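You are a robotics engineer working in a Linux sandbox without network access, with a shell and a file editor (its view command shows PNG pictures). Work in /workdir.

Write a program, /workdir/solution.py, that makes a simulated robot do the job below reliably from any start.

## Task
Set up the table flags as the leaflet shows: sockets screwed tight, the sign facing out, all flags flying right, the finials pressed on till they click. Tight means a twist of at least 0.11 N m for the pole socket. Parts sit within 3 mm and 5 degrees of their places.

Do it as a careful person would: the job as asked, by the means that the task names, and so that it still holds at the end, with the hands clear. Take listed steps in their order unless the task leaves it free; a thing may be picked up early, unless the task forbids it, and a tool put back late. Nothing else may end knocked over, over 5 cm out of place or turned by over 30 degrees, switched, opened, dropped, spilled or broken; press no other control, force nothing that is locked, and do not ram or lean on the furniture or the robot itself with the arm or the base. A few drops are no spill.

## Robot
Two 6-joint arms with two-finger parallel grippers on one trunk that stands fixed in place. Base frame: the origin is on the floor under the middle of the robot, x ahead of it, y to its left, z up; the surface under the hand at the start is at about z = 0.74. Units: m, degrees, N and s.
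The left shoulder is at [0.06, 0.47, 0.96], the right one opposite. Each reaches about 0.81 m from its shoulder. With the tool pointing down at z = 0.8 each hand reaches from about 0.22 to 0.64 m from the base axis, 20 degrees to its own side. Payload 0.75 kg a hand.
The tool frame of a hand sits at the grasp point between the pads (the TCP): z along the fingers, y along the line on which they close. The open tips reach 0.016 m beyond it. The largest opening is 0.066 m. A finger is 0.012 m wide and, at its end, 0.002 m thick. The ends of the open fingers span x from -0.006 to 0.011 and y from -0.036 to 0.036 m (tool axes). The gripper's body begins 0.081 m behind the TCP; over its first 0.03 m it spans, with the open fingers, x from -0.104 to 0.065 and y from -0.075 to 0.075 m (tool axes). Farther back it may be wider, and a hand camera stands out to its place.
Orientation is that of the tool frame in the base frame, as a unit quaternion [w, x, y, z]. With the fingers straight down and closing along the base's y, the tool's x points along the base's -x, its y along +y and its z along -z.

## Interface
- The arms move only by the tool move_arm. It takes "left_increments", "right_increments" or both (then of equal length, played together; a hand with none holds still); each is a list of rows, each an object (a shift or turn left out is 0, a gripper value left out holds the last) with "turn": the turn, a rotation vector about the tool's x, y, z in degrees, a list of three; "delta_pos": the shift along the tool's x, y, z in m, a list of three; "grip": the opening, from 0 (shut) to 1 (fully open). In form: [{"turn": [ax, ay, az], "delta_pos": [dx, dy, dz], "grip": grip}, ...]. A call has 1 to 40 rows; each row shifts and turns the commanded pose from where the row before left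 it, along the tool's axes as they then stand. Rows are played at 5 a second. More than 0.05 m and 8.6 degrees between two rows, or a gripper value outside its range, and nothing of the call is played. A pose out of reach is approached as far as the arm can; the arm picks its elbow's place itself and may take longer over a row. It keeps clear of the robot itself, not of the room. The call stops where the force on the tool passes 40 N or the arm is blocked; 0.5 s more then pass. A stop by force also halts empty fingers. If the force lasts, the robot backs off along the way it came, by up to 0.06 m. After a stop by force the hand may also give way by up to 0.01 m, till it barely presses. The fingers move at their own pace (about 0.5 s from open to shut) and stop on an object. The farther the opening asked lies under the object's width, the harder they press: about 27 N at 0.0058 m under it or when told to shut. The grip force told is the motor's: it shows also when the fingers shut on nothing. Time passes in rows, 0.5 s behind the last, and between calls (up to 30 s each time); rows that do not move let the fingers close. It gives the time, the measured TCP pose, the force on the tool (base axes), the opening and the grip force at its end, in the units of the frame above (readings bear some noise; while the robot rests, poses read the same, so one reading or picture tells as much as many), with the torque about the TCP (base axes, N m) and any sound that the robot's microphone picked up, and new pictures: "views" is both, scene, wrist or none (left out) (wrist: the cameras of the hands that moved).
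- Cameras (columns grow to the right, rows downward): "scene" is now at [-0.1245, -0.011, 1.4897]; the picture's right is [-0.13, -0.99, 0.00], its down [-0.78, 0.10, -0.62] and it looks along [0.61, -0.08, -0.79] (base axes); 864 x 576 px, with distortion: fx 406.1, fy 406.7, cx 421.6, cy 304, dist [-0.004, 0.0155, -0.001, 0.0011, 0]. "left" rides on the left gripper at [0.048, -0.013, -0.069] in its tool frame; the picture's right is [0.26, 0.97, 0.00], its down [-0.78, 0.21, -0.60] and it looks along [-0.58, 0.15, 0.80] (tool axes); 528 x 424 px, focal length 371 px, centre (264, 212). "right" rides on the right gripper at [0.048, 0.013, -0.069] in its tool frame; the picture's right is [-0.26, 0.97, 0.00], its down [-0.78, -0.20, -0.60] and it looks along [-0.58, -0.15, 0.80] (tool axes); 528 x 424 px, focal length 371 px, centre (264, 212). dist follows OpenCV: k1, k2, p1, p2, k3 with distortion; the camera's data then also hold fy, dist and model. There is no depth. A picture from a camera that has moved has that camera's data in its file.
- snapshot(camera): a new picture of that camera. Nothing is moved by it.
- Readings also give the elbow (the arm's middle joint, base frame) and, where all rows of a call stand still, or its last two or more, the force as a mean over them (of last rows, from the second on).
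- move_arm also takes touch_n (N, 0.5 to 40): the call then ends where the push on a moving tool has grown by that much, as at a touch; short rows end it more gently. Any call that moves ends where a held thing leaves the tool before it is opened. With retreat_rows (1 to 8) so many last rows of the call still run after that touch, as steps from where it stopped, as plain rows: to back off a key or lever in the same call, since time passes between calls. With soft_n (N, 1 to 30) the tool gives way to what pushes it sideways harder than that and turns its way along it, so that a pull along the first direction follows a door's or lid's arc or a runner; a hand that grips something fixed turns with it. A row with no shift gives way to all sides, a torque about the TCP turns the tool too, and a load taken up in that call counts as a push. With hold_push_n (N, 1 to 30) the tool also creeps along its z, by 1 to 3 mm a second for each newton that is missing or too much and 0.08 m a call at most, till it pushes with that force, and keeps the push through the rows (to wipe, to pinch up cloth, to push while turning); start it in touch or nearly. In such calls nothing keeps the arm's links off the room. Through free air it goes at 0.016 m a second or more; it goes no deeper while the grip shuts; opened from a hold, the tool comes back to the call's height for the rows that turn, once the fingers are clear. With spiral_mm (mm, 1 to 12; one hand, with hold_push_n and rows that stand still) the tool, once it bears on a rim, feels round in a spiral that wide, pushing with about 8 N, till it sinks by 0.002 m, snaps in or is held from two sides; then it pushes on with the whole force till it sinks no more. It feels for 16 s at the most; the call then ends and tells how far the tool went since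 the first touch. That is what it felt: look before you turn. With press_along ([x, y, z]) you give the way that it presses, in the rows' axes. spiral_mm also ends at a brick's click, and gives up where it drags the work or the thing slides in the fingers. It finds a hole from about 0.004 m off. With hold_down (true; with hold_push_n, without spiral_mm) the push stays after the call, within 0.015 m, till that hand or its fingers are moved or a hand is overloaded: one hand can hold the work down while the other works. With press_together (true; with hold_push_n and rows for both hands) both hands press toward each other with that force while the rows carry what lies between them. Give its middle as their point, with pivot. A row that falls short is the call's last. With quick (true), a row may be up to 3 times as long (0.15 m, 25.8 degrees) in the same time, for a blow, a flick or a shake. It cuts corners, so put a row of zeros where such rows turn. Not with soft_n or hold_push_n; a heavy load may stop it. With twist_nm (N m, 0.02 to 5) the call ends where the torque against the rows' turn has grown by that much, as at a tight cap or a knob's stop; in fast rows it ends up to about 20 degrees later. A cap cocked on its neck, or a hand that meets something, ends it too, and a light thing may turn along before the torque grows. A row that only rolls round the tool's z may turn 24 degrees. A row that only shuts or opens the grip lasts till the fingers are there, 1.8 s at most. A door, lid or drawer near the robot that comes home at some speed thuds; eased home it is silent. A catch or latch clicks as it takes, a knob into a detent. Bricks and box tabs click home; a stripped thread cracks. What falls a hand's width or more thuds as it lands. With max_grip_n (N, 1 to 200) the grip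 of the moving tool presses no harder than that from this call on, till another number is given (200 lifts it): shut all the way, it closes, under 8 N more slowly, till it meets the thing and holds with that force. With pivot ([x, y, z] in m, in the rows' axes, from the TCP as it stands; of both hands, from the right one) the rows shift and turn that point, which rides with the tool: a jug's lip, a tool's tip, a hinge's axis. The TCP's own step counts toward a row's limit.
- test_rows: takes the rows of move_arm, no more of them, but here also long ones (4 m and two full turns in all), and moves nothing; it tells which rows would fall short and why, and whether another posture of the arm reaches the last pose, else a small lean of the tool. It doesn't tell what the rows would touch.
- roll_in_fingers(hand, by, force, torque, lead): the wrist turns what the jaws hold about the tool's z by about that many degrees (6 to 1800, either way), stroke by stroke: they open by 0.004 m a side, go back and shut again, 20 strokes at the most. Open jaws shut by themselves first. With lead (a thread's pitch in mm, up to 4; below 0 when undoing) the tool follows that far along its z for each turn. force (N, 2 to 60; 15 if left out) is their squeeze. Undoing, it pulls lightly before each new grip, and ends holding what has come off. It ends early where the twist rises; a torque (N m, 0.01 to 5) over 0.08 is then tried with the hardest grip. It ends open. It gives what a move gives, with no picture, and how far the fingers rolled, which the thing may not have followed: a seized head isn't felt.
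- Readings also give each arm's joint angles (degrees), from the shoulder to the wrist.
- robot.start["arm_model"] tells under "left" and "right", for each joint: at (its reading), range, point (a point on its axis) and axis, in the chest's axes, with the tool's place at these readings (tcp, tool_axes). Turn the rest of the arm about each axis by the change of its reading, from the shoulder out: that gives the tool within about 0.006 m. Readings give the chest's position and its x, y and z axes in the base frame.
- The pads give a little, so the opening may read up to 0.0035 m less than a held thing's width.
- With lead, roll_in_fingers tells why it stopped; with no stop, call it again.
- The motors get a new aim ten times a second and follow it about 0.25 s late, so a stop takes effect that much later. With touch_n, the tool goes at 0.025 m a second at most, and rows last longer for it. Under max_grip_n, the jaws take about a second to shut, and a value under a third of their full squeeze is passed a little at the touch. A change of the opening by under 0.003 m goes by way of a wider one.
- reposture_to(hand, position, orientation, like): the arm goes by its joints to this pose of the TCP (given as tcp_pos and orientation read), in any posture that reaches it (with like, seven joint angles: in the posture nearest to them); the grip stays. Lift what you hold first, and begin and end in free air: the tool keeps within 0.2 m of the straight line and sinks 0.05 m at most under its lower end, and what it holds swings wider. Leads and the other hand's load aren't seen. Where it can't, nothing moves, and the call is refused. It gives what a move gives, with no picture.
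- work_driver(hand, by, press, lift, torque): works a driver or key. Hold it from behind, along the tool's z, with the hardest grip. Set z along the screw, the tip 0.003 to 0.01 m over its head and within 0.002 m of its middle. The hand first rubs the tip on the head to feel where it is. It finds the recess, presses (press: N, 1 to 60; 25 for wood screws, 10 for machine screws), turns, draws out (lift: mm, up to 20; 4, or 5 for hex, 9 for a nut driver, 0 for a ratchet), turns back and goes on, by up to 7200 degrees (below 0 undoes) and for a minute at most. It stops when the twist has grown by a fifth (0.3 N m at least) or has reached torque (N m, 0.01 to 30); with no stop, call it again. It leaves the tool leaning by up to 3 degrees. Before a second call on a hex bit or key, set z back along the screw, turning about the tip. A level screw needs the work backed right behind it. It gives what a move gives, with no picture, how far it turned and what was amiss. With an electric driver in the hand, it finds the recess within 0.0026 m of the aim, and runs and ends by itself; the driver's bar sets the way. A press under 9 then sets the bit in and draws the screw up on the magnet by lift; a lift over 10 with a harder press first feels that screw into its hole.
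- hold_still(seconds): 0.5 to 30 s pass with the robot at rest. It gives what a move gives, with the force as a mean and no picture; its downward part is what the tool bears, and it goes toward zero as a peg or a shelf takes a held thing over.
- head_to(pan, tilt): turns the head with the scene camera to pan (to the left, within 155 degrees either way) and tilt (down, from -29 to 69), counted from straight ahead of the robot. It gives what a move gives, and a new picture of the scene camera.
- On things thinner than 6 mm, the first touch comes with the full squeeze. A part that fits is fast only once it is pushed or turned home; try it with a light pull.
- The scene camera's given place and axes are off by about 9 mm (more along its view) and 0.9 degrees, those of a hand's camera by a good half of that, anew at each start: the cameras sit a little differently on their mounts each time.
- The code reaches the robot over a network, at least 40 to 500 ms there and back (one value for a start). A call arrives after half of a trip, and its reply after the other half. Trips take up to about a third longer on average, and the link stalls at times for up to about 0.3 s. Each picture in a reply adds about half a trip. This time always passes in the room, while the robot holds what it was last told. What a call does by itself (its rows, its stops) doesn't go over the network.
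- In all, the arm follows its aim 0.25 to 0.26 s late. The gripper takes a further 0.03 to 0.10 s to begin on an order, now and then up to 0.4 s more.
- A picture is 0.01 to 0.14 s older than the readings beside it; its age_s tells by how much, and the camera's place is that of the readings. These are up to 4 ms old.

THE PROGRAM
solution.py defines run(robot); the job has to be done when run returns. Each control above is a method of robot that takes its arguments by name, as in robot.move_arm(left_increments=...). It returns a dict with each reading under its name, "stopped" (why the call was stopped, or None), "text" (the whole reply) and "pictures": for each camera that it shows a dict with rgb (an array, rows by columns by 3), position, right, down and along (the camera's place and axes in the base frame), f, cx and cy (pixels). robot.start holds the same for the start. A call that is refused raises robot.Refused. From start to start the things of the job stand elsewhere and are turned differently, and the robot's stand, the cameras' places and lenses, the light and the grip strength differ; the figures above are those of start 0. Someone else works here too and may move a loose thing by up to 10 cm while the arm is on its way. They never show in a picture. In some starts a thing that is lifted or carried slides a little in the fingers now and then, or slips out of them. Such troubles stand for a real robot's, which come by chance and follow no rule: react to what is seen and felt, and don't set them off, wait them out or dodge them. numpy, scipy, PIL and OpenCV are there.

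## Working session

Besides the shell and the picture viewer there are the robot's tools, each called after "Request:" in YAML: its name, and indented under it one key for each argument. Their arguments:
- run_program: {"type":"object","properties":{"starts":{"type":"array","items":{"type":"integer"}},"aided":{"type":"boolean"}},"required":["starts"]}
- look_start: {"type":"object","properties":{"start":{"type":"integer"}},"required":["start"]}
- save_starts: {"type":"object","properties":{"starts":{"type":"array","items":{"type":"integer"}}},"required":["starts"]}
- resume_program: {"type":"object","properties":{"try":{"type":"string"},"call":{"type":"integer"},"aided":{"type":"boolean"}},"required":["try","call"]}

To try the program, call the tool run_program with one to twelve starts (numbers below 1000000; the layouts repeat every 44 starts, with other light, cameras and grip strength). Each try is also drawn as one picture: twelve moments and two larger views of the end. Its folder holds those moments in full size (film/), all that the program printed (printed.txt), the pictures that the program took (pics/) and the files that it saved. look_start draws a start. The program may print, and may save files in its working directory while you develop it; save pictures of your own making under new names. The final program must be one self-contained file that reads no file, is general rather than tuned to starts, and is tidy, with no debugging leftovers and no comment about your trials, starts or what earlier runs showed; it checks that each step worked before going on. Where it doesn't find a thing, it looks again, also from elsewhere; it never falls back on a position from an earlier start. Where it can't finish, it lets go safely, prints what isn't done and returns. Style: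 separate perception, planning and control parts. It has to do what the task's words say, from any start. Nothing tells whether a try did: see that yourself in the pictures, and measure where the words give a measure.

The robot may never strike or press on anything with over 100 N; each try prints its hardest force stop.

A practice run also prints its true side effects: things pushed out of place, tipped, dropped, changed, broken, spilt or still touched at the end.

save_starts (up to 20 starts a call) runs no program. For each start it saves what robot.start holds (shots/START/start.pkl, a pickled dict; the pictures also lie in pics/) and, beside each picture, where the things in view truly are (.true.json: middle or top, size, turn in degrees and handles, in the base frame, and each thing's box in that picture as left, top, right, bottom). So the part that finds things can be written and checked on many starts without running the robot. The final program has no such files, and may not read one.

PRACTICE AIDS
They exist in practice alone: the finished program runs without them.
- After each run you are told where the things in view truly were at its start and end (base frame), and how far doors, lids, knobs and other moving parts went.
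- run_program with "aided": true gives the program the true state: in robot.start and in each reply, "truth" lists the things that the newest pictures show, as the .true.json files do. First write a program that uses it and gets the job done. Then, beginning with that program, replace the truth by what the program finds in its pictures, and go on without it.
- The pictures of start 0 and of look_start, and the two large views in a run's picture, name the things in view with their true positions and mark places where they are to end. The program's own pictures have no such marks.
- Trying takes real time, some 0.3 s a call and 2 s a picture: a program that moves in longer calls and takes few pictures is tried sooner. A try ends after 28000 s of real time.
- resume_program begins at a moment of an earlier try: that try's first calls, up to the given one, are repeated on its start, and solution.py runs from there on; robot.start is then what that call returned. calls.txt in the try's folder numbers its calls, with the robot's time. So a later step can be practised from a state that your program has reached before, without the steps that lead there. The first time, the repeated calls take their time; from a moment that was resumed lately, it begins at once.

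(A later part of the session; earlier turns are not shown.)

```bash
cd /workdir; cat dev/p5_skills.py
```

```text
# ---- taking and passing parts ----

LEAST_SUPPORT = {'socket': 0.55, 'finial': 0.55, 'pole': 0.35, 'flag': 0.35, 'sign': 0.35}


def calibrate(hand):
    """Learns anew how an arm bends, from pictures of the plinth."""
    hand.other.go_home()
    hand.calibration, supports = Calibration(hand.linkage, hand.calibration.base), []
    for tool in calibration_poses(hand):
        hand.travel(tool, FULL_OPENING)
        supports.append(hand.look(afresh=True).fit.support)
    hand.go_home()
    if sum(supports) < 3 * (0.77 - 0.08 * hand.whim):
        raise Setback(f'the {hand.side} hand does not find its bearings')


def look_at(hands, spot, slope):
    """Has the hand that can do it best take a picture of a spot: (hand, view)."""
    options = [(*viewpoint(hand.space(FULL_OPENING, ignore=[hand.other]), hand.mount, spot, slope), hand)
               for hand in hands]
    _, tool, hand = min(options, key=lambda option: option[0])
    if tool is None:
        raise Setback('no hand can get a close look')
    hand.other.go_home()
    hand.travel(tool, FULL_OPENING)
    return hand, hand.look()


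def close_on(hand, part, tool, doubt):
    """Goes to a tool pose on a part, following the part with the camera, and shuts the fingers on it."""
    on_part, where = inverse(part.pose) @ tool, part.pose
    middle = pose(carry(on_part, PAD))
    hand.travel(backed(tool), OPENING[part.kind])
    for distance, share in ((0.018, 1.0), (0.0, 0.1)):
        fit = hand.find(hand.look(), part.kind, where, seen_from(middle, doubt * share))
        if not fit.good or fit.support < LEAST_SUPPORT[part.kind]:
            raise Lost(f'the {part.kind} is not where it was')
        where = part.pose = fit.pose
        hand.slide(backed(where @ on_part, distance))
    hand.settle(where @ on_part)
    hand.grip(0)
    log('    opening', mm(hand.opening), hand.reply[hand.side + '_finger_force'])  #dev
    if abs(hand.opening + 0.0014 - (0.002 if on_cloth(part.kind, inverse(on_part)) else WIDTH[part.kind])) > 0.0022:
        raise Lost(f'the fingers missed the {part.kind}')
    hand.load, hand.load_width, hand.in_hand = part, hand.opening, centred(part.kind, inverse(hand.tool) @ where)


def take(hand, part, hold, giver=None):
    """Grips a part as planned, and lifts it or has the giver let go of it."""
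    space = hand.space(OPENING[part.kind], ignore=[part] if giver else [part, hand.other])
    tool = visit(space, part.kind, part.pose, 0.0 if giver else part.rise, hold.in_hand, -LENIENCE)[1]
    if tool is None:
        raise Setback(f'the {hand.side} hand cannot reach the {part.kind}')
    if giver:
        close_on(hand, part, tool, spread(3.5, 2.0))
        let_go(giver)
    else:
        hand.other.go_home()
        close_on(hand, part, tool, resting_doubt(part.pose, 4, 2, 1.5, 0.4 if part.upright else 3))
        hand.slide(shifted(hand.tool, part.rise * UP), step=0.006)
    if not hand.look().load_fit.good and hand.load_width < 0.002:
        hand.load = None
        raise Lost(f'the {part.kind} did not come along')


def let_go(hand):
    """Opens the fingers and draws them back, as far as the arm allows."""
    hand.load = None
    hand.grip(hand.load_width + 0.022)
    with suppress(Setback):
        hand.slide(backed(hand.tool))


def hover(hand, where, rise):
    """Brings the load to rise above a pose. Gives the tool's pose for the load at that pose."""
    kind = hand.load.kind
    for _ in range(3):
        in_hand = hand.in_hand
        _, tool, raised = visit(hand.space(OPENING[kind], ignore=[hand.other]), kind, where, rise, in_hand, -LENIENCE)
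        if tool is None:
            raise Setback(f'the {hand.side} hand cannot bring the {kind} to its place')
        hand.other.go_home()
        hand.travel(raised)
        hand.look()
        if angle_between(in_hand[:3, 2], hand.in_hand[:3, 2]) < 4 * DEG:
            break
    return tool


def aligned(hand, where):
    """The tool's pose that has the load at this pose; all but the sign keep their own heading."""
    held = hand.held
    if hand.load.kind != 'sign':
        where = pose(where[:3, 3], turn_between(held[:3, 2], where[:3, 2]) @ held[:3, :3])
    return where @ inverse(hand.in_hand)


def sink(hand, mouth, depth, force):
    """Lowers the load into a mouth till it stops under a push of force, or snaps in. Gives how deep it went."""
    foot, push = hand.in_hand[:3, 3], 0.0
    level, up = aligned(hand, mouth), mouth[:3, 2] if mouth[2, 2] > 0.9 else UP
    for _ in range(40):
        reached = mouth[2, 3] - hand.held[2, 3]
        stride = 0.002 if push else np.clip(depth - reached - 0.002, 0.003, 0.025 if reached > 0.005 else 0.003)
        hand.nudge(shifted(level, -(reached + stride) * up), foot, push, free=reached + stride < -0.002)
        gained = mouth[2, 3] - hand.held[2, 3] - reached
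        log('      sink', push, mm(hand.held[:3, 3] - mouth[:3, 3]), hand.force)  #dev
        if gained < 0.0008 and push >= force or reached + gained > depth + 0.005 or hand.heard_snap:
            break
        if gained < 0.0008 or gained > 0.002:
            push = np.clip(push + (force / 2 if gained < 0.0008 else -force / 2), 0, force)
    reached = mouth[2, 3] - hand.held[2, 3]
    hand.follow([hand.q], free=False)
    return reached


def set_down(hand, station):
    """Puts the load on the board and lets go of it."""
    part, hand.heard_snap = hand.load, False
    hover(hand, station, 0.015)
    hand.settle(aligned(hand, shifted(station, 0.006 * UP)), hand.in_hand[:3, 3])
    sink(hand, station, 0.004, 1.0)
    part.pose = pose(np.r_[hand.held[:2, 3], station[2, 3]], station[:3, :3])
    let_go(hand)


def lay_down(hand):
    """Leaves the load on a free spot of the board."""
    part = hand.load
    space = hand.space(OPENING[part.kind], ignore=[hand.other])
    spots = [pose([x, y, BOARD_Z]) for x, y in product((-0.12, -0.06, -0.02), np.arange(-0.2, 0.31, 0.05))]
    spots = [spot for spot in spots if cdist(Part(part.kind, spot).beads()[:, :3], space.obstacles[:, :3]).min() > 0.03]
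    if spots:
        set_down(hand, min(spots, key=lambda spot: visit(space, part.kind, spot, 0.015, hand.in_hand)[0]))


def hand_over(giver, station, next_holds):
    """Passes the load to the other hand in the air, in the easiest of the given holds."""
    part, taker = giver.load, giver.other
    hover(giver, station, 0.0)
    space = taking_space(taker, part, [giver.spheres(), giver.spheres(backed(giver.tool))])
    hold = best_grasp(space, part.kind, next_holds, part.pose, 0.0)[1]
    if hold is None:
        raise Setback(f'the {taker.side} hand cannot take the {part.kind} over')
    take(taker, part, hold, giver)


def fetch(hands, part, seat, rise):
    """Gets a part into a hand that can bring it to its seat, and gives that hand."""
    for _ in range(7):
        way = plan_carry(hands, part, seat, rise)
        if way.hand is None:
            raise Setback(f'neither hand can bring the {part.kind} to its place')
        log('plan', part.kind, '%.1f' % way.cost, way.hand.side, way.station is not None and mm(way.station[:3, 3]))  #dev
        if way.hand.load is not part:
            take(way.hand, part, way.hold)
        elif way.station is None:
            return way.hand
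        elif part.kind in SET_DOWN:
            set_down(way.hand, way.station)
        else:
            hand_over(way.hand, way.station, way.next_holds)
    raise Setback(f'the {part.kind} could not be passed on')


# ---- fitting one part into another ----

@dataclass
class Joint:
    """How deep a part goes over or into its bearer, how hard it is pushed, and how well it must be aimed."""
    depth: float
    force: float
    tolerance: float
    angle: float = 1.5 * DEG

    @property
    def rise(self):
        return self.depth + 0.014

    def is_home(self, reached):
        """A part that sinks too deep has gone down beside its bearer."""
        return 0.9 * self.depth - 0.0022 < reached < self.depth + min(0.0045, 0.35 * self.depth)


JOINTS = {'socket': Joint(0.007, 2, 0.0010), 'sign': Joint(0.007, 3, 0.0010, 0.6 * DEG),
          'pole': Joint(0.027, 3, 0.0007), 'flag': Joint(HEIGHT['mast'], 3, 0.0007), 'finial': Joint(0.0074, 5, 0.0007)}
BEARER_DOUBT = {'socket': spread(np.array([1.5, 1.5, 0.5]), 0.5), 'pole': spread(np.array([1.5, 1.5, 0.7]), 0.9),
                'mast': spread(np.array([2, 2, 0.7]), np.array([1, 1, 2.5]))}


def mouth_of(kind, where):
    top = carry(where, HEIGHT[kind] * UP)
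    return pose(top, where[:3, :3] if kind == 'slot' else turn_between(UP, where[:3, 2]))


class Aim:
    """Where a hand must take its load's foot to meet the top of a bearer, as pictures of both have shown it."""

    def __init__(self, hand, bearer):
        self.hand, self.bearer, self.watcher = hand, bearer, None
        self.pose, self.doubt = mouth_of(bearer.kind, bearer.pose), spread(2.5, 0.8)
        self.ray, self.depth_doubt = np.array([1.0, 0, 0]), 0.001

    @property
    def miss(self):
        """The load's pose as seen from the mouth."""
        return to_twist(inverse(self.pose) @ self.hand.held)

    def post_watcher(self, tools):
        """Brings the other hand's camera to the side, clear of this hand at the given poses."""
        hand, other = self.hand, self.hand.other
        space = other.space(FULL_OPENING, also=[hand.spheres(tool) for tool in tools])
        sight = self.bearer.top - carry(hand.tool, hand.mount[:3, 3])
        slope, width = (18 * DEG, 0.0) if self.bearer.kind in BEARER_DOUBT else (32 * DEG, 0.15)
        tool = viewpoint(space, other.mount, self.bearer.top, slope, width, across=sight)[1]
        if tool is not None:
            other.travel(tool, FULL_OPENING)
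            self.watcher, self.ray = other, unit(self.bearer.top - carry(tool, other.mount[:3, 3]))

    def find_bearer(self, hand, view):
        """The bearer in a picture. What belongs to the plinth is as well known as the hand's place."""
        kind, where = self.bearer.kind, self.bearer.pose
        if kind in BEARER_DOUBT:
            return hand.find(view, kind, where, BEARER_DOUBT[kind])
        return replace(view.fit, pose=where, covariance=seen_from(inverse(where) @ hand.tool, view.doubt))

    def take_in(self, load, bearer, blur=np.zeros(3)):
        """Takes in one picture's fits of the load and the bearer, with more doubt along blur. True if they served."""
        if not (load.good and bearer.good):
            return False
        believed = self.hand.held
        seen = self.pose @ inverse(mouth_of(self.bearer.kind, bearer.pose)) @ load.pose
        frame = inverse(pose(load.pose[:3, 3]))
        noise = (seen_from(frame @ load.pose, load.covariance) + seen_from(frame @ bearer.pose, bearer.covariance)
                 + spread(0.15, 0.2))
        noise[:3, :3] += np.outer(blur, blur)
        keyed = self.bearer.kind == 'slot'
        swing = to_twist(believed @ inverse(seen))[3:] if keyed else np.cross(seen[:3, 2], believed[:3, 2])
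        gain = self.doubt @ np.linalg.inv(self.doubt + noise)
        step = gain @ np.r_[believed[:3, 3] - seen[:3, 3], swing]
        self.pose = pose(self.pose[:3, 3] + step[:3], turn(step[3:] * [1, 1, keyed]) @ self.pose[:3, :3])
        self.doubt = self.doubt - gain @ self.doubt
        log('    aim step', mm(step[:3]), dg(step[3:]), 'miss', mm(self.miss[:3]), dg(self.miss[3:]), 'sd', mm(np.sqrt(np.diag(self.doubt))[:3]))  #dev
        return True

    def glance(self, jolt=0.0):
        """Looks with the holding hand's camera. After a touch the load may have shifted by jolt, in mm and degrees."""
        hand, before = self.hand, self.hand.held
        view = hand.look()
        self.pose = hand.held @ inverse(before) @ self.pose
        shift, swing = gap(before, hand.held)
        self.doubt = self.doubt + spread(0.6 + jolt + shift / MM, 0.3 + jolt + swing / DEG)
        if self.take_in(replace(view.load_fit, pose=hand.held), self.find_bearer(hand, view)):
            self.depth_doubt = 0.006
        return view

    def glance_round_load(self):
        """Where the load hides the bearer from its own hand's camera, the hand steps aside for a look."""
        hand, view = self.hand, self.glance(jolt=0.5)
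        start = shifted(hand.tool, (self.pose[2, 3] + 0.010 - hand.held[2, 3]) * UP)
        aside = side_step(hand.space(loaded=True), view, hand.mount, start, self.bearer)
        if aside is not None:
            log('    side step', mm(aside[:3, 3] - start[:3, 3]))  #dev
            hand.slide(start)
            hand.slide(aside)
            self.glance(jolt=1.0)
            hand.slide(start)

    def observe(self, jolt=0.0):
        """Looks with both cameras."""
        hand, watcher = self.hand, self.watcher
        self.glance(jolt)
        if watcher:
            view = watcher.look()
            bearer = self.find_bearer(watcher, view.behind(hand.load.solids()))
            guess = mouth_of(self.bearer.kind, bearer.pose) @ inverse(self.pose) @ hand.held
            load = watcher.find(view, hand.load.kind, guess, spread(2.0 + jolt / 2, 1.0 + jolt))
            self.take_in(load, bearer, self.depth_doubt * self.ray)

    def line_up(self, joint, offset):
        """Brings the load just over a pose that is given from the mouth, till the pictures show it there."""
        hand = self.hand
        for count in range(5):
            height = 0.003 if count or hand.held[2, 3] < (self.pose @ offset)[2, 3] + 0.009 else 0.007
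            goal = aligned(hand, shifted(self.pose @ offset, height * UP))
            hand.settle(goal, hand.in_hand[:3, 3], 0.8 * joint.tolerance, joint.angle, rounds=6)
            self.observe()
            skew = gap(hand.tool, aligned(hand, self.pose @ offset))[1]
            miss = (hand.held - self.pose @ offset)[:3, 3]
            if np.hypot(*miss[:2]) < joint.tolerance and skew < 1.5 * joint.angle and miss[2] < 0.006:
                return


def withdraw(hand, height):
    hand.slide(shifted(hand.tool, max(height, 0.002) * UP), step=0.006, free=False)


def plug(aim, joint, offset):
    """One try to put a round part on, aimed a little aside. True if it went all the way."""
    hand = aim.hand
    aim.line_up(joint, pose(offset))
    reached = sink(hand, aim.pose @ pose(offset), joint.depth, joint.force)
    log('    depth', mm(reached))  #dev
    if hand.heard_snap if hand.load.kind == 'finial' else joint.is_home(reached):
        return True
    withdraw(hand, max(reached, 0) + 0.004)
    return False


SIGN_TILT, SIGN_INSET, SIGN_DIP = 4 * DEG, 0.004, 0.0045
SIGN_PROBES = np.array([-0.4, -1.1, 0.3, -1.8, 1.0, -0.4, -2.5, 1.7]) * MM


def tilted_sign(end, tilt, corner):
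    """The sign's pose from the slot's mouth, with the lower corner of one end so far from its place."""
    pivot = np.array([0, end * 0.06, 0])
    return pose(pivot + corner, turn([-end * tilt, 0, 0])) @ pose(-pivot)


def highest_corner(offset):
    """The height of the sign's higher foot corner, from a twist of its pose."""
    return offset[2] + 0.06 * abs(offset[3])


def slot_in(aim, joint, offset):
    """One try to put the sign in: a corner first, then along to the slot's end, then level. True if it is in."""
    hand = aim.hand
    end = np.sign(hand.tool[1, 0] - 0.5 * hand.tool[1, 2])

    def corner():
        return carry(hand.in_hand, [0, end * 0.06, 0])

    def corner_from_mouth():
        return carry(inverse(aim.pose) @ hand.tool, corner())

    def over(aside, inset, height, tilt=SIGN_TILT):
        return aligned(hand, aim.pose @ tilted_sign(end, tilt, [aside, -end * inset, height]))

    aim.line_up(joint, tilted_sign(end, SIGN_TILT, [0, -end * SIGN_INSET, 0]))
    for aside in SIGN_PROBES + offset[0] / 3:
        hand.settle(over(aside, SIGN_INSET, 0.0025), corner(), 0.0004, joint.angle, rounds=3)
        for depth in (0.0005, 0.003, SIGN_DIP):
            hand.nudge(over(aside, SIGN_INSET, -depth), corner(), free=False, exact=depth < 0.001)
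        aim.observe(jolt=0.7)
        log('    probe', mm(aside), mm(corner_from_mouth()), plinth(hand.robot))  #dev
        if corner_from_mouth()[2] < -0.002:
            break
        withdraw(hand, 0.003)
    else:
        return False
    aside = corner_from_mouth()[0]
    for beyond in (0.003, 0.005):
        for height, share in ((-SIGN_DIP, 1), (-0.006, 0.6), (-0.007, 0.3), (-0.0075, 0)):
            hand.nudge(over(aside, -beyond, height, share * SIGN_TILT), corner(), free=False, exact=False)
        sink(hand, aim.pose @ pose([aside, end * 0.001, 0]), joint.depth, joint.force)
        aim.observe(jolt=2.0)
        if abs(aim.miss[0]) < 0.0024 and highest_corner(aim.miss) < -0.0025:
            return True
        if corner_from_mouth()[2] > -0.002:
            break
    withdraw(hand, 0.012)
    return False


# Along and across the watching camera's line of sight.
SEARCH_OFFSETS = np.array([(0, 0, 0), (0, 0, 0), (1.3, 0, 0), (-1.3, 0, 0), (2.6, 0, 0), (-2.6, 0, 0), (0, 1.1, 0),
                           (0, -1.1, 0)]) * MM


def mate(hand, bearer, seat):
    """Puts the load over or into its bearer, and keeps hold of it. Gives the hand that has the best view of it."""
    kind, hand.heard_snap = hand.load.kind, False
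    joint = JOINTS[kind]
    seated = hover(hand, seat, joint.rise)
    aim = Aim(hand, bearer)
    aim.post_watcher([seated, backed(seated)])
    offsets = SEARCH_OFFSETS @ turn_z(np.arctan2(aim.ray[1], aim.ray[0])).T
    try:
        for count, offset in enumerate(offsets):
            if kind in ('pole', 'flag') and count < 2:
                aim.glance_round_load()
            aim.observe(jolt=0.5)
            if (slot_in if kind == 'sign' else plug)(aim, joint, offset):
                return aim.watcher if aim.watcher and kind == 'sign' else hand
        raise Setback(f'the {kind} does not go onto the {bearer.kind}')
    except Setback:
        if hand.load:
            withdraw(hand, aim.pose[2, 3] + 0.014 - hand.held[2, 3])
        raise


def swing_flag(hand):
    """Turns the held flag or finial round its pole till the flag flies to the right."""
    for _ in range(3):
        error = yaw_of(hand.held)
        if abs(error) < 1.0 * DEG:
            return
        count = int(abs(error) / (4 * DEG)) + 1
        flags = [hand.held @ pose(rotation=turn_z(-error * k / count)) for k in range(1, count + 1)]
        hand.follow(hand.postures([flag @ inverse(hand.in_hand) for flag in flags]), free=False)
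        hand.look()


# ---- screwing ----

THREAD_TURN, THREAD_LENGTH = 1090 * DEG, 0.003
SNUG_TWIST, TIGHT_TWIST = 0.10, 0.15


class Screwing:
    """Turns a socket down its stud: in long strokes by its neck, then in short ones by its knurled base."""

    def __init__(self, socket, stud):
        self.socket, self.stud, self.turned, self.arc, self.hold = socket, stud, 0.0, None, None

    def tool_at(self, heading):
        self.socket.pose = pose(self.stud + max(0, 1 - self.turned / THREAD_TURN) * THREAD_LENGTH * UP)
        return pose(self.socket.foot, turn_z(heading)) @ inverse(self.hold.in_hand)

    def heading(self):
        return self.arc.outward + yaw_of(pose(rotation=turn_z(-self.arc.outward)) @ self.arc.hand.tool)

    def sweep(self, goal, step, **options):
        hand, start = self.arc.hand, self.heading()
        headings = np.linspace(start, goal, int(abs(goal - start) / step) + 2)[1:]
        return hand.follow(hand.postures([self.tool_at(heading) for heading in headings]), **options)

    def stroke(self, centre, half, step, twist):
        """One grip and turn; True if the twist rose to the limit. A hand that strays may drag the plinth along."""
        hand = self.arc.hand
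        centre = np.clip(centre, self.arc.low + half, self.arc.high - half)
        self.sweep(centre + half, 7.5 * DEG)
        hand.settle(self.tool_at(centre + half), tolerance=0.0007)
        start, axis = self.heading(), carry(hand.tool, self.hold.in_hand[:3, 3])
        hand.grip(0)
        width = hand.opening
        if not 0.014 < width < 0.030:
            raise Setback('the fingers missed the socket')
        stopped = not self.sweep(centre - half, step, twist_nm=twist, free=False)
        self.turned += start - self.heading()
        log('stroke', dg([start - self.arc.outward, self.heading() - self.arc.outward]), 'total', dg(self.turned), twist, stopped, mm(width), mm((self.tool_at(self.heading()) - hand.tool)[:3, 3]), hand.reply[hand.side + '_ft_torque'][2], peek(hand, self.stud))  #dev
        dragged = np.hypot(*(carry(hand.tool, self.hold.in_hand[:3, 3]) - axis)[:2]) > 0.0025
        hand.grip(width + 0.011)
        if dragged:
            log('dragged')  #dev
            self.sweep(centre, 7.5 * DEG)
            hand.calibration.loosen()
            hand.look()
        return stopped

    def approach(self, hold, heading, distances):
        hand, self.hold = self.arc.hand, hold
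        for distance in distances:
            hand.look()
            hand.slide(backed(self.tool_at(heading), distance))

    def tighten(self, hands):
        """Screws till the twist has reached its limit in several strokes."""
        arc = self.arc = max((widest_arc(hand, self.socket) for hand in hands), key=lambda arc: arc.merit)
        if arc.hand is None:
            raise Setback('neither hand can turn the socket')
        hand, short = arc.hand, min(16 * DEG, (arc.high - arc.low) / 2)
        middle, self.hold = np.clip(arc.outward, arc.low + short, arc.high - short), neck_grasp(arc.lean)
        log('arc', hand.side, dg([arc.low - arc.outward, arc.high - arc.outward]), arc.lean)  #dev
        hand.other.go_home()
        hand.travel(backed(self.tool_at(middle)), 0.030)
        self.approach(neck_grasp(arc.lean), middle, (0.018, 0.0))
        while self.turned < THREAD_TURN - 70 * DEG:
            half = min(arc.high - arc.low, THREAD_TURN - 50 * DEG - self.turned) / 2
            if self.stroke(middle, half, 6 * DEG, SNUG_TWIST) and self.turned > 0.85 * THREAD_TURN:
                break
        self.sweep(middle, 7.5 * DEG)
        hand.grip(0.040)
        self.approach(base_grasp(arc.lean), middle, (0.008, 0.0))
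        stops = 0
        for _ in range(14):
            stops += self.stroke(middle, short, 2 * DEG, TIGHT_TWIST) and self.turned > THREAD_TURN - 30 * DEG
            if stops >= 3 and self.turned > THREAD_TURN + 30 * DEG or stops >= 5:
                break
        hand.slide(backed(hand.tool))
        for each in hands:
            each.calibration.loosen()
        hand.look()
        if stops < 2:
            raise Setback('the socket does not get tight')
```

```bash
cd /workdir; cat dev/p6_job.py
```

```text
# ======================================================================================
# The job
# ======================================================================================

PLACES = ('right', 'middle', 'left')
FLAG_COLOURS = ('purple', 'orange', 'teal')
KIT = ([('pole', 'brass')] * 3 + [('flag', colour) for colour in FLAG_COLOURS] + [('sign', 'red')]
       + [('socket', 'brass')] * 3 + [('finial', 'brass')] * 3)
HEAD_POSES = ((0, 52), (18, 58), (-18, 58), (0, 44))
LOOKOUTS = [np.array([x, y, BOARD_Z]) for x, y in product((0.1, -0.1), (0.25, 0.0, -0.25))]
SEATED_DOUBT = {'socket': spread(np.array([1.5, 1.5, 3]), 1.5), 'pole': spread(np.array([1.5, 1.5, 4]), 1.5),
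                'sign': spread(np.array([0.7, 1.5, 3]), np.array([2.5, 1, 0.6])), 'finial': spread(4, 3),
                'flag': spread(np.array([3, 4, 4]), np.array([2, 1.5, 3]))}
POLE_LEAN = 2 * DEG
TRIES = 5


class Job:
    """Keeps track of the parts, and takes the leaflet's steps in their order."""

    def __init__(self, robot):
        self.robot, self.hands, self.fitted = robot, [], {}
        self.parts = [Part('pole', pose(cup)) for cup in CUPS]
        self.board, self.halfway, self.screwing = np.eye(4), None, {}

    # ---- finding things ----

    def overviews(self):
        """Pictures of the board from one head pose after the other, each with the board's pose."""
        for pan, tilt in HEAD_POSES:
            view = View(self.robot.head_to(pan=pan, tilt=tilt)['pictures']['scene'])
            board = find_board(view)
            if board is not None:
                view.pose = self.board @ view.pose
                yield view, board

    def views(self):
        """Pictures to search for parts in: the head's first, then the hands'."""
        for hand in self.hands:
            hand.go_home()
        yield from (view for view, _ in self.overviews())
        for spot in LOOKOUTS:
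            yield look_at(self.hands, spot, 70 * DEG)[1]

    def take_stock(self, view):
        """Replaces what is known of the loose parts by what a picture shows."""
        survey = Survey(view, self.board)
        found = [part for part in self.parts if part.fitted]
        found += [pole for pole in (Part('pole', self.board @ pose(cup)) for cup in CUPS) if survey.shows(pole) > 0.25]
        for part in found:
            survey.explain(part.solids())
        for kind, colour in KIT:
            if sum((part.kind, part.colour) == (kind, colour) for part in found) < KIT.count((kind, colour)):
                where = survey.search(kind, colour)
                if where is not None:
                    found.append(Part(kind, where, colour))
                    survey.explain(found[-1].solids())
        self.parts[:] = found
        log_stock(self, view)  #dev

    def choose(self, kind, colour):
        """Finds a loose part of this kind. Those farthest right go first, as the places do, and lying ones last."""
        for view in self.views():
            self.take_stock(view)
            loose = [part for part in self.parts if (part.kind, part.colour) == (kind, colour) and not part.fitted]
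            lying = None
            for part in sorted(loose, key=lambda part: part.foot[1]):
                if part.upright and kind not in SET_DOWN or self.inspect(part):
                    if part.upright:
                        return part
                    lying = lying or part
            if lying:
                return lying
        raise Setback(f'no {kind} is to be found')

    def inspect(self, part):
        """Has a close look at how a round part stands or lies. False if it isn't there."""
        middle = (part.foot + part.top) / 2
        _, view = look_at(self.hands, middle, 50 * DEG)
        fit = identify(view, part.kind, middle)
        log_identify(self, view, part, fit)  #dev
        if fit.support < LEAST_SUPPORT[part.kind]:
            return False
        part.pose = fit.pose
        if part.upright:
            part.pose = pose(np.r_[part.foot[:2], surface_z(part.foot)])
        return True

    # ---- the steps ----

    def prepare(self):
        """Finds the board, and learns where the cameras sit and how the arms bend."""
        board = next((board for _, board in self.overviews()), None)
        if board is None:
            raise Setback('the board is not to be found')
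        if not self.hands:
            left, right = (Hand(self.robot, side, inverse(board), self.parts) for side in ('left', 'right'))
            self.hands, left.other, right.other = [left, right], right, left
        for hand in self.hands:
            with suppress(Setback):
                hand.slide(shifted(hand.tool, max(0, hand.home[2, 3] - hand.tool[2, 3]) * UP), step=0.03)
        self.take_stock(next(self.views()))
        for hand in self.hands:
            hand.find_mount()
            calibrate(hand)

    def install(self, kind, colour, bearer, place):
        """Fits a part of the kit onto its bearer, and checks that it stays there."""
        joint = JOINTS[kind]
        seat = mouth_of(bearer.kind, bearer.pose) @ pose(-joint.depth * UP)
        part = next((hand.load for hand in self.hands if hand.load), self.halfway) or self.choose(kind, colour)
        hand = fetch(self.hands, part, seat, joint.rise)
        viewer = mate(hand, bearer, seat)
        if kind == 'flag':
            with suppress(Setback):
                swing_flag(hand)
        let_go(hand)
        fit = self.find_seated(viewer, kind, seat)
        offset = to_twist(inverse(seat) @ fit.pose)
        log('  seated', kind, mm(offset[:3]), dg(offset[3:]))  #dev
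        if not fit.good:
            raise Lost(f'the {kind} did not stay on the {bearer.kind}')
        if (highest_corner(offset) if kind == 'sign' else offset[2]) > max(0.004, joint.depth / 4) and kind != 'finial':
            part.pose, part.rise, self.halfway = fit.pose, max(LIFT, joint.rise - offset[2]), part
            raise Setback(f'the {kind} is not all the way down')
        part.pose, part.fitted = seat, True
        self.fitted[kind, place], self.halfway = part, None

    def find_seated(self, viewer, kind, seat):
        """Looks for a part on its seat, if need be also from elsewhere."""
        guess = shifted(seat, 0.001 * UP)
        fit = viewer.find(viewer.look(), kind, guess, SEATED_DOUBT[kind])
        if not fit.good:
            with suppress(Setback):
                viewer, view = look_at(self.hands, carry(seat, HEIGHT[kind] / 2 * UP), 25 * DEG)
                fit = viewer.find(view, kind, guess, SEATED_DOUBT[kind])
        return fit

    def fit_socket(self, place):
        self.install('socket', 'brass', Part('stud', pose(STUDS[place])), place)

    def fit_sign(self):
        self.install('sign', 'red', Part('slot', pose(SLOT)), 1)

    def fit_pole(self, place):
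        self.install('pole', 'brass', self.fitted['socket', place], place)

    def fit_flag(self, place):
        pole = self.fitted['pole', place]
        self.install('flag', FLAG_COLOURS[place], pole, place)
        pole.pose = pose(pole.foot, turn([POLE_LEAN, 0, 0]))
        self.fitted['flag', place].pose = pole.pose @ pose(COLLAR * UP)

    def fit_finial(self, place):
        self.install('finial', 'brass', Part('mast', self.fitted['flag', place].pose), place)

    def tighten_socket(self, place):
        self.screwing.setdefault(place, Screwing(self.fitted['socket', place], STUDS[place])).tighten(self.hands)

    def check_flag(self, place):
        """Looks at a flag from above, and gives the angle by which it misses flying to the right."""
        flag, finial = self.fitted['flag', place], self.fitted['finial', place]
        hand, view = look_at(self.hands, carry(flag.pose, [0, -0.05, 0.07]), 65 * DEG)
        fit = hand.find(view, 'flag', flag.pose, spread(2, np.array([1, 1, 12])))
        log('  flag yaw', dg(yaw_of(fit.pose)))  #dev
        if not fit.good:
            raise Setback('the flag is not to be seen')
        flag.pose = flag.pose @ pose(rotation=turn_z(yaw_of(fit.pose) - yaw_of(flag.pose)))
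        finial.pose = flag.pose @ pose((HEIGHT['mast'] - JOINTS['finial'].depth) * UP)
        return abs(yaw_of(flag.pose))

    def turn_flag(self, place):
        """Turns a flag, together with its pole, by the finial."""
        flag, finial = self.fitted['flag', place], self.fitted['finial', place]
        hand, tool = plan_swing(self.hands, finial)
        if hand is None:
            raise Setback('neither hand can turn the flag')
        hand.other.go_home()
        close_on(hand, replace(finial), tool, spread(2.5, 1.5))
        with suppress(Setback):
            swing_flag(hand)
        let_go(hand)
        flag.pose = flag.pose @ pose(rotation=turn_z(-yaw_of(flag.pose)))

    def trim_flags(self):
        """Turns flags that don't fly to the right, till all do with none touched since."""
        for tolerance in np.linspace(1.6, 3.6, 7) * DEG:
            settled = True
            for place in range(len(PLACES)):
                if self.check_flag(place) > tolerance:
                    self.turn_flag(place)
                    settled = False
            if settled:
                return
        raise Setback('the flags do not stay turned')

    def steps(self):
        """What is to be done, in order: (name, action)."""
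        yield 'finding the board', self.prepare
        for place, name in enumerate(PLACES):
            yield f'putting the {name} socket on', partial(self.fit_socket, place)
            yield f'screwing the {name} socket tight', partial(self.tighten_socket, place)
        yield 'putting the sign in', self.fit_sign
        for words, action in (('putting the {} pole in', self.fit_pole), ('putting the {} flag on', self.fit_flag),
                              ('pressing the {} finial on', self.fit_finial)):
            for place, name in enumerate(PLACES):
                yield words.format(name), partial(action, place)
        yield 'setting the flags to fly right', self.trim_flags

    # ---- when something goes wrong ----

    def recover(self, setback):
        """Frees the empty hands and takes them out of the way."""
        if isinstance(setback, Lost) and not any(hand.load for hand in self.hands):
            self.halfway = None
        for hand in self.hands:
            with suppress(Setback):
                if not hand.load and gap(hand.tool, hand.home)[0] > 0.03:
                    hand.grip(min(hand.opening + 0.016, FULL_OPENING))
                    hand.slide(backed(hand.tool, 0.03))
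            with suppress(Setback):
                if not hand.load:
                    hand.go_home()

    def follow_plinth(self):
        """If the plinth has been shoved, the frame goes with it, and the hands take their bearings anew."""
        if not self.hands or any(hand.load for hand in self.hands):
            return
        shove = find_shove(next(self.views()))
        if shove is not None:
            self.board = inverse(shove) @ self.board
            for hand in self.hands:
                hand.board = self.board
                hand.calibration = Calibration(hand.linkage, inverse(shove) @ hand.calibration.base)
            self.prepare()

    def attempt(self, name, action):
        """Tries a step till it works, each time a little differently. False if it never does."""
        for count in range(TRIES):
            for hand in self.hands:
                hand.whim = min(count, 2)
            log('STEP', name, self.robot.calls, self.robot.last['time_s'])  #dev
            try:
                if count:
                    self.follow_plinth()
                action()
                return True
            except (Setback, np.linalg.LinAlgError) as setback:
                print(f'{name}: {setback}')
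                log('SETBACK', setback)  #dev
                self.recover(setback)
        return False

    def finish(self):
        """Lays down whatever is still held, and takes the hands clear."""
        for hand in self.hands:
            if hand.load:
                with suppress(Setback):
                    lay_down(hand)
        self.recover(None)


def run(robot):
    job = Job(robot)
    steps = list(job.steps())
    while steps and job.attempt(*steps[0]):
        steps.pop(0)
    job.finish()
    print('Not done: ' + '; '.join(name for name, _ in steps) if steps else 'The table flags are set up.')
```

```bash
cd /workdir/runs/046_start852593; ls; cat printed.txt; sed -n 895,945p calls.txt | cut -c1-260; ls pics | sort -n | tail -50 | tr '\n' ' '
```

```text
calls.txt
film
film.png
pics
printed.txt
solution.py
putting the middle socket on: the socket slipped out of the left hand
putting the left flag on: the right arm was stopped: stopped in row 6 (right hand): the arm was blocked; the commanded pose is now the measured one
putting the left flag on: the flag is not where it was
putting the left flag on: the flag is not where it was
putting the left flag on: the flag is not where it was
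putting the left flag on: the fingers missed the flag
Not done: putting the left flag on; pressing the right finial on; pressing the middle finial on; pressing the left finial on; setting the flags to fly right
895 1451.5 s move_arm
896 1453.6 s move_arm
897 1454.3 s move_arm
898 1456.6 s move_arm
899 1457.4 s move_arm
900 1458.4 s move_arm
901 1460.0 s move_arm
902 1461.0 s move_arm
903 1461.8 s move_arm
904 1462.8 s move_arm
905 1464.0 s move_arm
906 1465.0 s move_arm
907 1466.2 s move_arm
908 1467.2 s move_arm
909 1468.2 s move_arm
910 1470.4 s move_arm
911 1472.6 s move_arm
912 1474.2 s move_arm
913 1475.2 s move_arm
914 1476.2 s move_arm
915 1477.2 s move_arm
916 1478.2 s move_arm
917 1479.0 s move_arm
918 1480.4 s move_arm
919 1481.2 s move_arm
920 1482.5 s move_arm
921 1483.9 s move_arm
922 1484.7 s move_arm
923 1490.1 s move_arm
924 1490.9 s reposture_to
925 1494.2 s move_arm
926 1494.9 s reposture_to
927 1496.0 s head_to
928 1500.0 s move_arm
929 1500.8 s reposture_to
930 1501.6 s move_arm
931 1503.2 s move_arm
932 1504.0 s move_arm
933 1505.4 s move_arm
934 1506.4 s move_arm
935 1508.2 s move_arm
936 1509.0 s move_arm
937 1511.3 s move_arm
938 1512.7 s reposture_to
939 1516.5 s move_arm
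940 1517.3 s reposture_to
941 1518.1 s move_arm
942 1524.7 s move_arm
943 1525.5 s reposture_to
944 1526.3 s move_arm
945 1527.4 s move_arm
942_right.json 942_right.png 946_right.json 946_right.png 949_right.json 949_right.png 952_right.json 952_right.png 954_right.json 954_right.png 955_left.json 955_left.png 958_right.json 958_right.png 959_left.json 959_left.png 974_right.json 974_right.png 977_right.json 977_right.png 982_scene.json 982_scene.png 985_right.json 985_right.png 987_right.json 987_right.png 991_right.json 991_right.png 996_right.json 996_right.png 999_left.json 999_left.png 1006_right.json 1006_right.png 1009_left.json 1009_left.png 1016_right.json 1016_right.png 1019_left.json 1019_left.png 1021_left.json 1021_left.png 1029_right.json 1029_right.png 1032_left.json 1032_left.png 1034_left.json 1034_left.png 1043_right.json 1043_right.png 
```

```bash
cd /workdir/runs/046_start852593; wc -l calls.txt; grep head_to calls.txt | tail -12; ls pics | grep png | sort -n | awk -F_ '$1>=800' | tr '\n' ' '; cat /workdir/mont.py
```

```text
1001 calls.txt
41 70.7 s head_to
171 328.1 s head_to
191 361.4 s head_to
192 362.8 s head_to
379 680.3 s head_to
587 1009.8 s head_to
637 1075.4 s head_to
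715 1183.4 s head_to
774 1275.7 s head_to
830 1352.0 s head_to
876 1420.8 s head_to
927 1496.0 s head_to
800_right.png 803_right.png 805_right.png 807_left.png 810_right.png 811_left.png 822_right.png 828_scene.png 832_left.png 834_left.png 838_left.png 842_left.png 845_left.png 848_left.png 850_left.png 851_right.png 855_left.png 856_right.png 863_left.png 864_right.png 866_left.png 867_right.png 879_left.png 885_scene.png 888_right.png 890_right.png 895_right.png 899_right.png 902_right.png 905_right.png 907_right.png 908_left.png 910_right.png 911_left.png 923_right.png 926_right.png 931_scene.png 935_right.png 937_right.png 942_right.png 946_right.png 949_right.png 952_right.png 954_right.png 955_left.png 958_right.png 959_left.png 974_right.png 977_right.png 982_scene.png 985_right.png 987_right.png 991_right.png 996_right.png 999_left.png 1006_right.png 1009_left.png 1016_right.png 1019_left.png 1021_left.png 1029_right.png 1032_left.png 1034_left.png 1043_right.png import sys
from PIL import Image
def mont(files,out,cols=2,scale=1.0,rot=False):
    ims=[Image.open(f).convert('RGB') if isinstance(f,str) else f for f in files]
    if rot: ims=[i.rotate(180) for i in ims]
    ims=[i.resize((int(i.width*scale),int(i.height*scale)),Image.LANCZOS) for i in ims]
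    w=max(i.width for i in ims);h=max(i.height for i in ims)
    M=Image.new('RGB',(w*cols,h*((len(ims)+cols-1)//cols)))
    for k,i in enumerate(ims): M.paste(i,(k%cols*w,k//cols*h))
    M.save(out)
if __name__=='__main__':
    mont(sys.argv[5:],sys.argv[1],int(sys.argv[2]),float(sys.argv[3]),sys.argv[4]=='1')
```

```bash
cd /workdir/runs/046_start852593; sed -n 927,1001p calls.txt | tr '\n' ';'; ls film; ls pics | wc -l; cd pics; python3 /workdir/mont.py /workdir/v/f1.png 4 0.75 1 985_right.png 991_right.png 996_right.png 999_left.png 1006_right.png 1009_left.png 1016_right.png 1019_left.png 1021_left.png 1029_right.png 1032_left.png 1034_left.png 1043_right.png
```

```text
927 1496.0 s head_to;928 1500.0 s move_arm;929 1500.8 s reposture_to;930 1501.6 s move_arm;931 1503.2 s move_arm;932 1504.0 s move_arm;933 1505.4 s move_arm;934 1506.4 s move_arm;935 1508.2 s move_arm;936 1509.0 s move_arm;937 1511.3 s move_arm;938 1512.7 s reposture_to;939 1516.5 s move_arm;940 1517.3 s reposture_to;941 1518.1 s move_arm;942 1524.7 s move_arm;943 1525.5 s reposture_to;944 1526.3 s move_arm;945 1527.4 s move_arm;946 1528.6 s move_arm;947 1534.3 s move_arm;948 1535.1 s reposture_to;949 1536.9 s move_arm;950 1537.7 s reposture_to;951 1538.5 s move_arm;952 1545.5 s move_arm;953 1546.3 s reposture_to;954 1547.1 s move_arm;955 1548.3 s move_arm;956 1549.5 s move_arm;957 1555.8 s move_arm;958 1556.6 s reposture_to;959 1558.2 s move_arm;960 1559.0 s reposture_to;961 1559.8 s move_arm;962 1565.9 s move_arm;963 1566.7 s reposture_to;964 1567.5 s move_arm;965 1569.0 s move_arm;966 1569.8 s move_arm;967 1571.1 s move_arm;968 1572.3 s move_arm;969 1577.6 s move_arm;970 1578.4 s reposture_to;971 1579.8 s move_arm;972 1580.5 s reposture_to;973 1581.3 s move_arm;974 1587.5 s move_arm;975 1588.2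 s reposture_to;976 1589.0 s move_arm;977 1590.4 s move_arm;978 1591.2 s move_arm;979 1592.5 s move_arm;980 1593.4 s move_arm;981 1594.4 s move_arm;982 1595.6 s move_arm;983 1600.9 s move_arm;984 1601.7 s reposture_to;985 1604.3 s move_arm;986 1605.1 s reposture_to;987 1605.9 s move_arm;988 1607.9 s move_arm;989 1609.5 s move_arm;990 1610.9 s move_arm;991 1612.3 s move_arm;992 1613.7 s move_arm;993 1615.1 s move_arm;994 1616.5 s move_arm;995 1617.3 s move_arm;996 1618.3 s move_arm;997 1619.7 s move_arm;998 1620.7 s move_arm;999 1621.9 s move_arm;1000 1625.2 s move_arm;1001 1625.9 s reposture_to;00_0s.png
01_51s.png
02_110s.png
03_178s.png
04_299s.png
05_425s.png
06_658s.png
07_795s.png
08_987s.png
09_1133s.png
10_1352s.png
11_1626s.png
362
```

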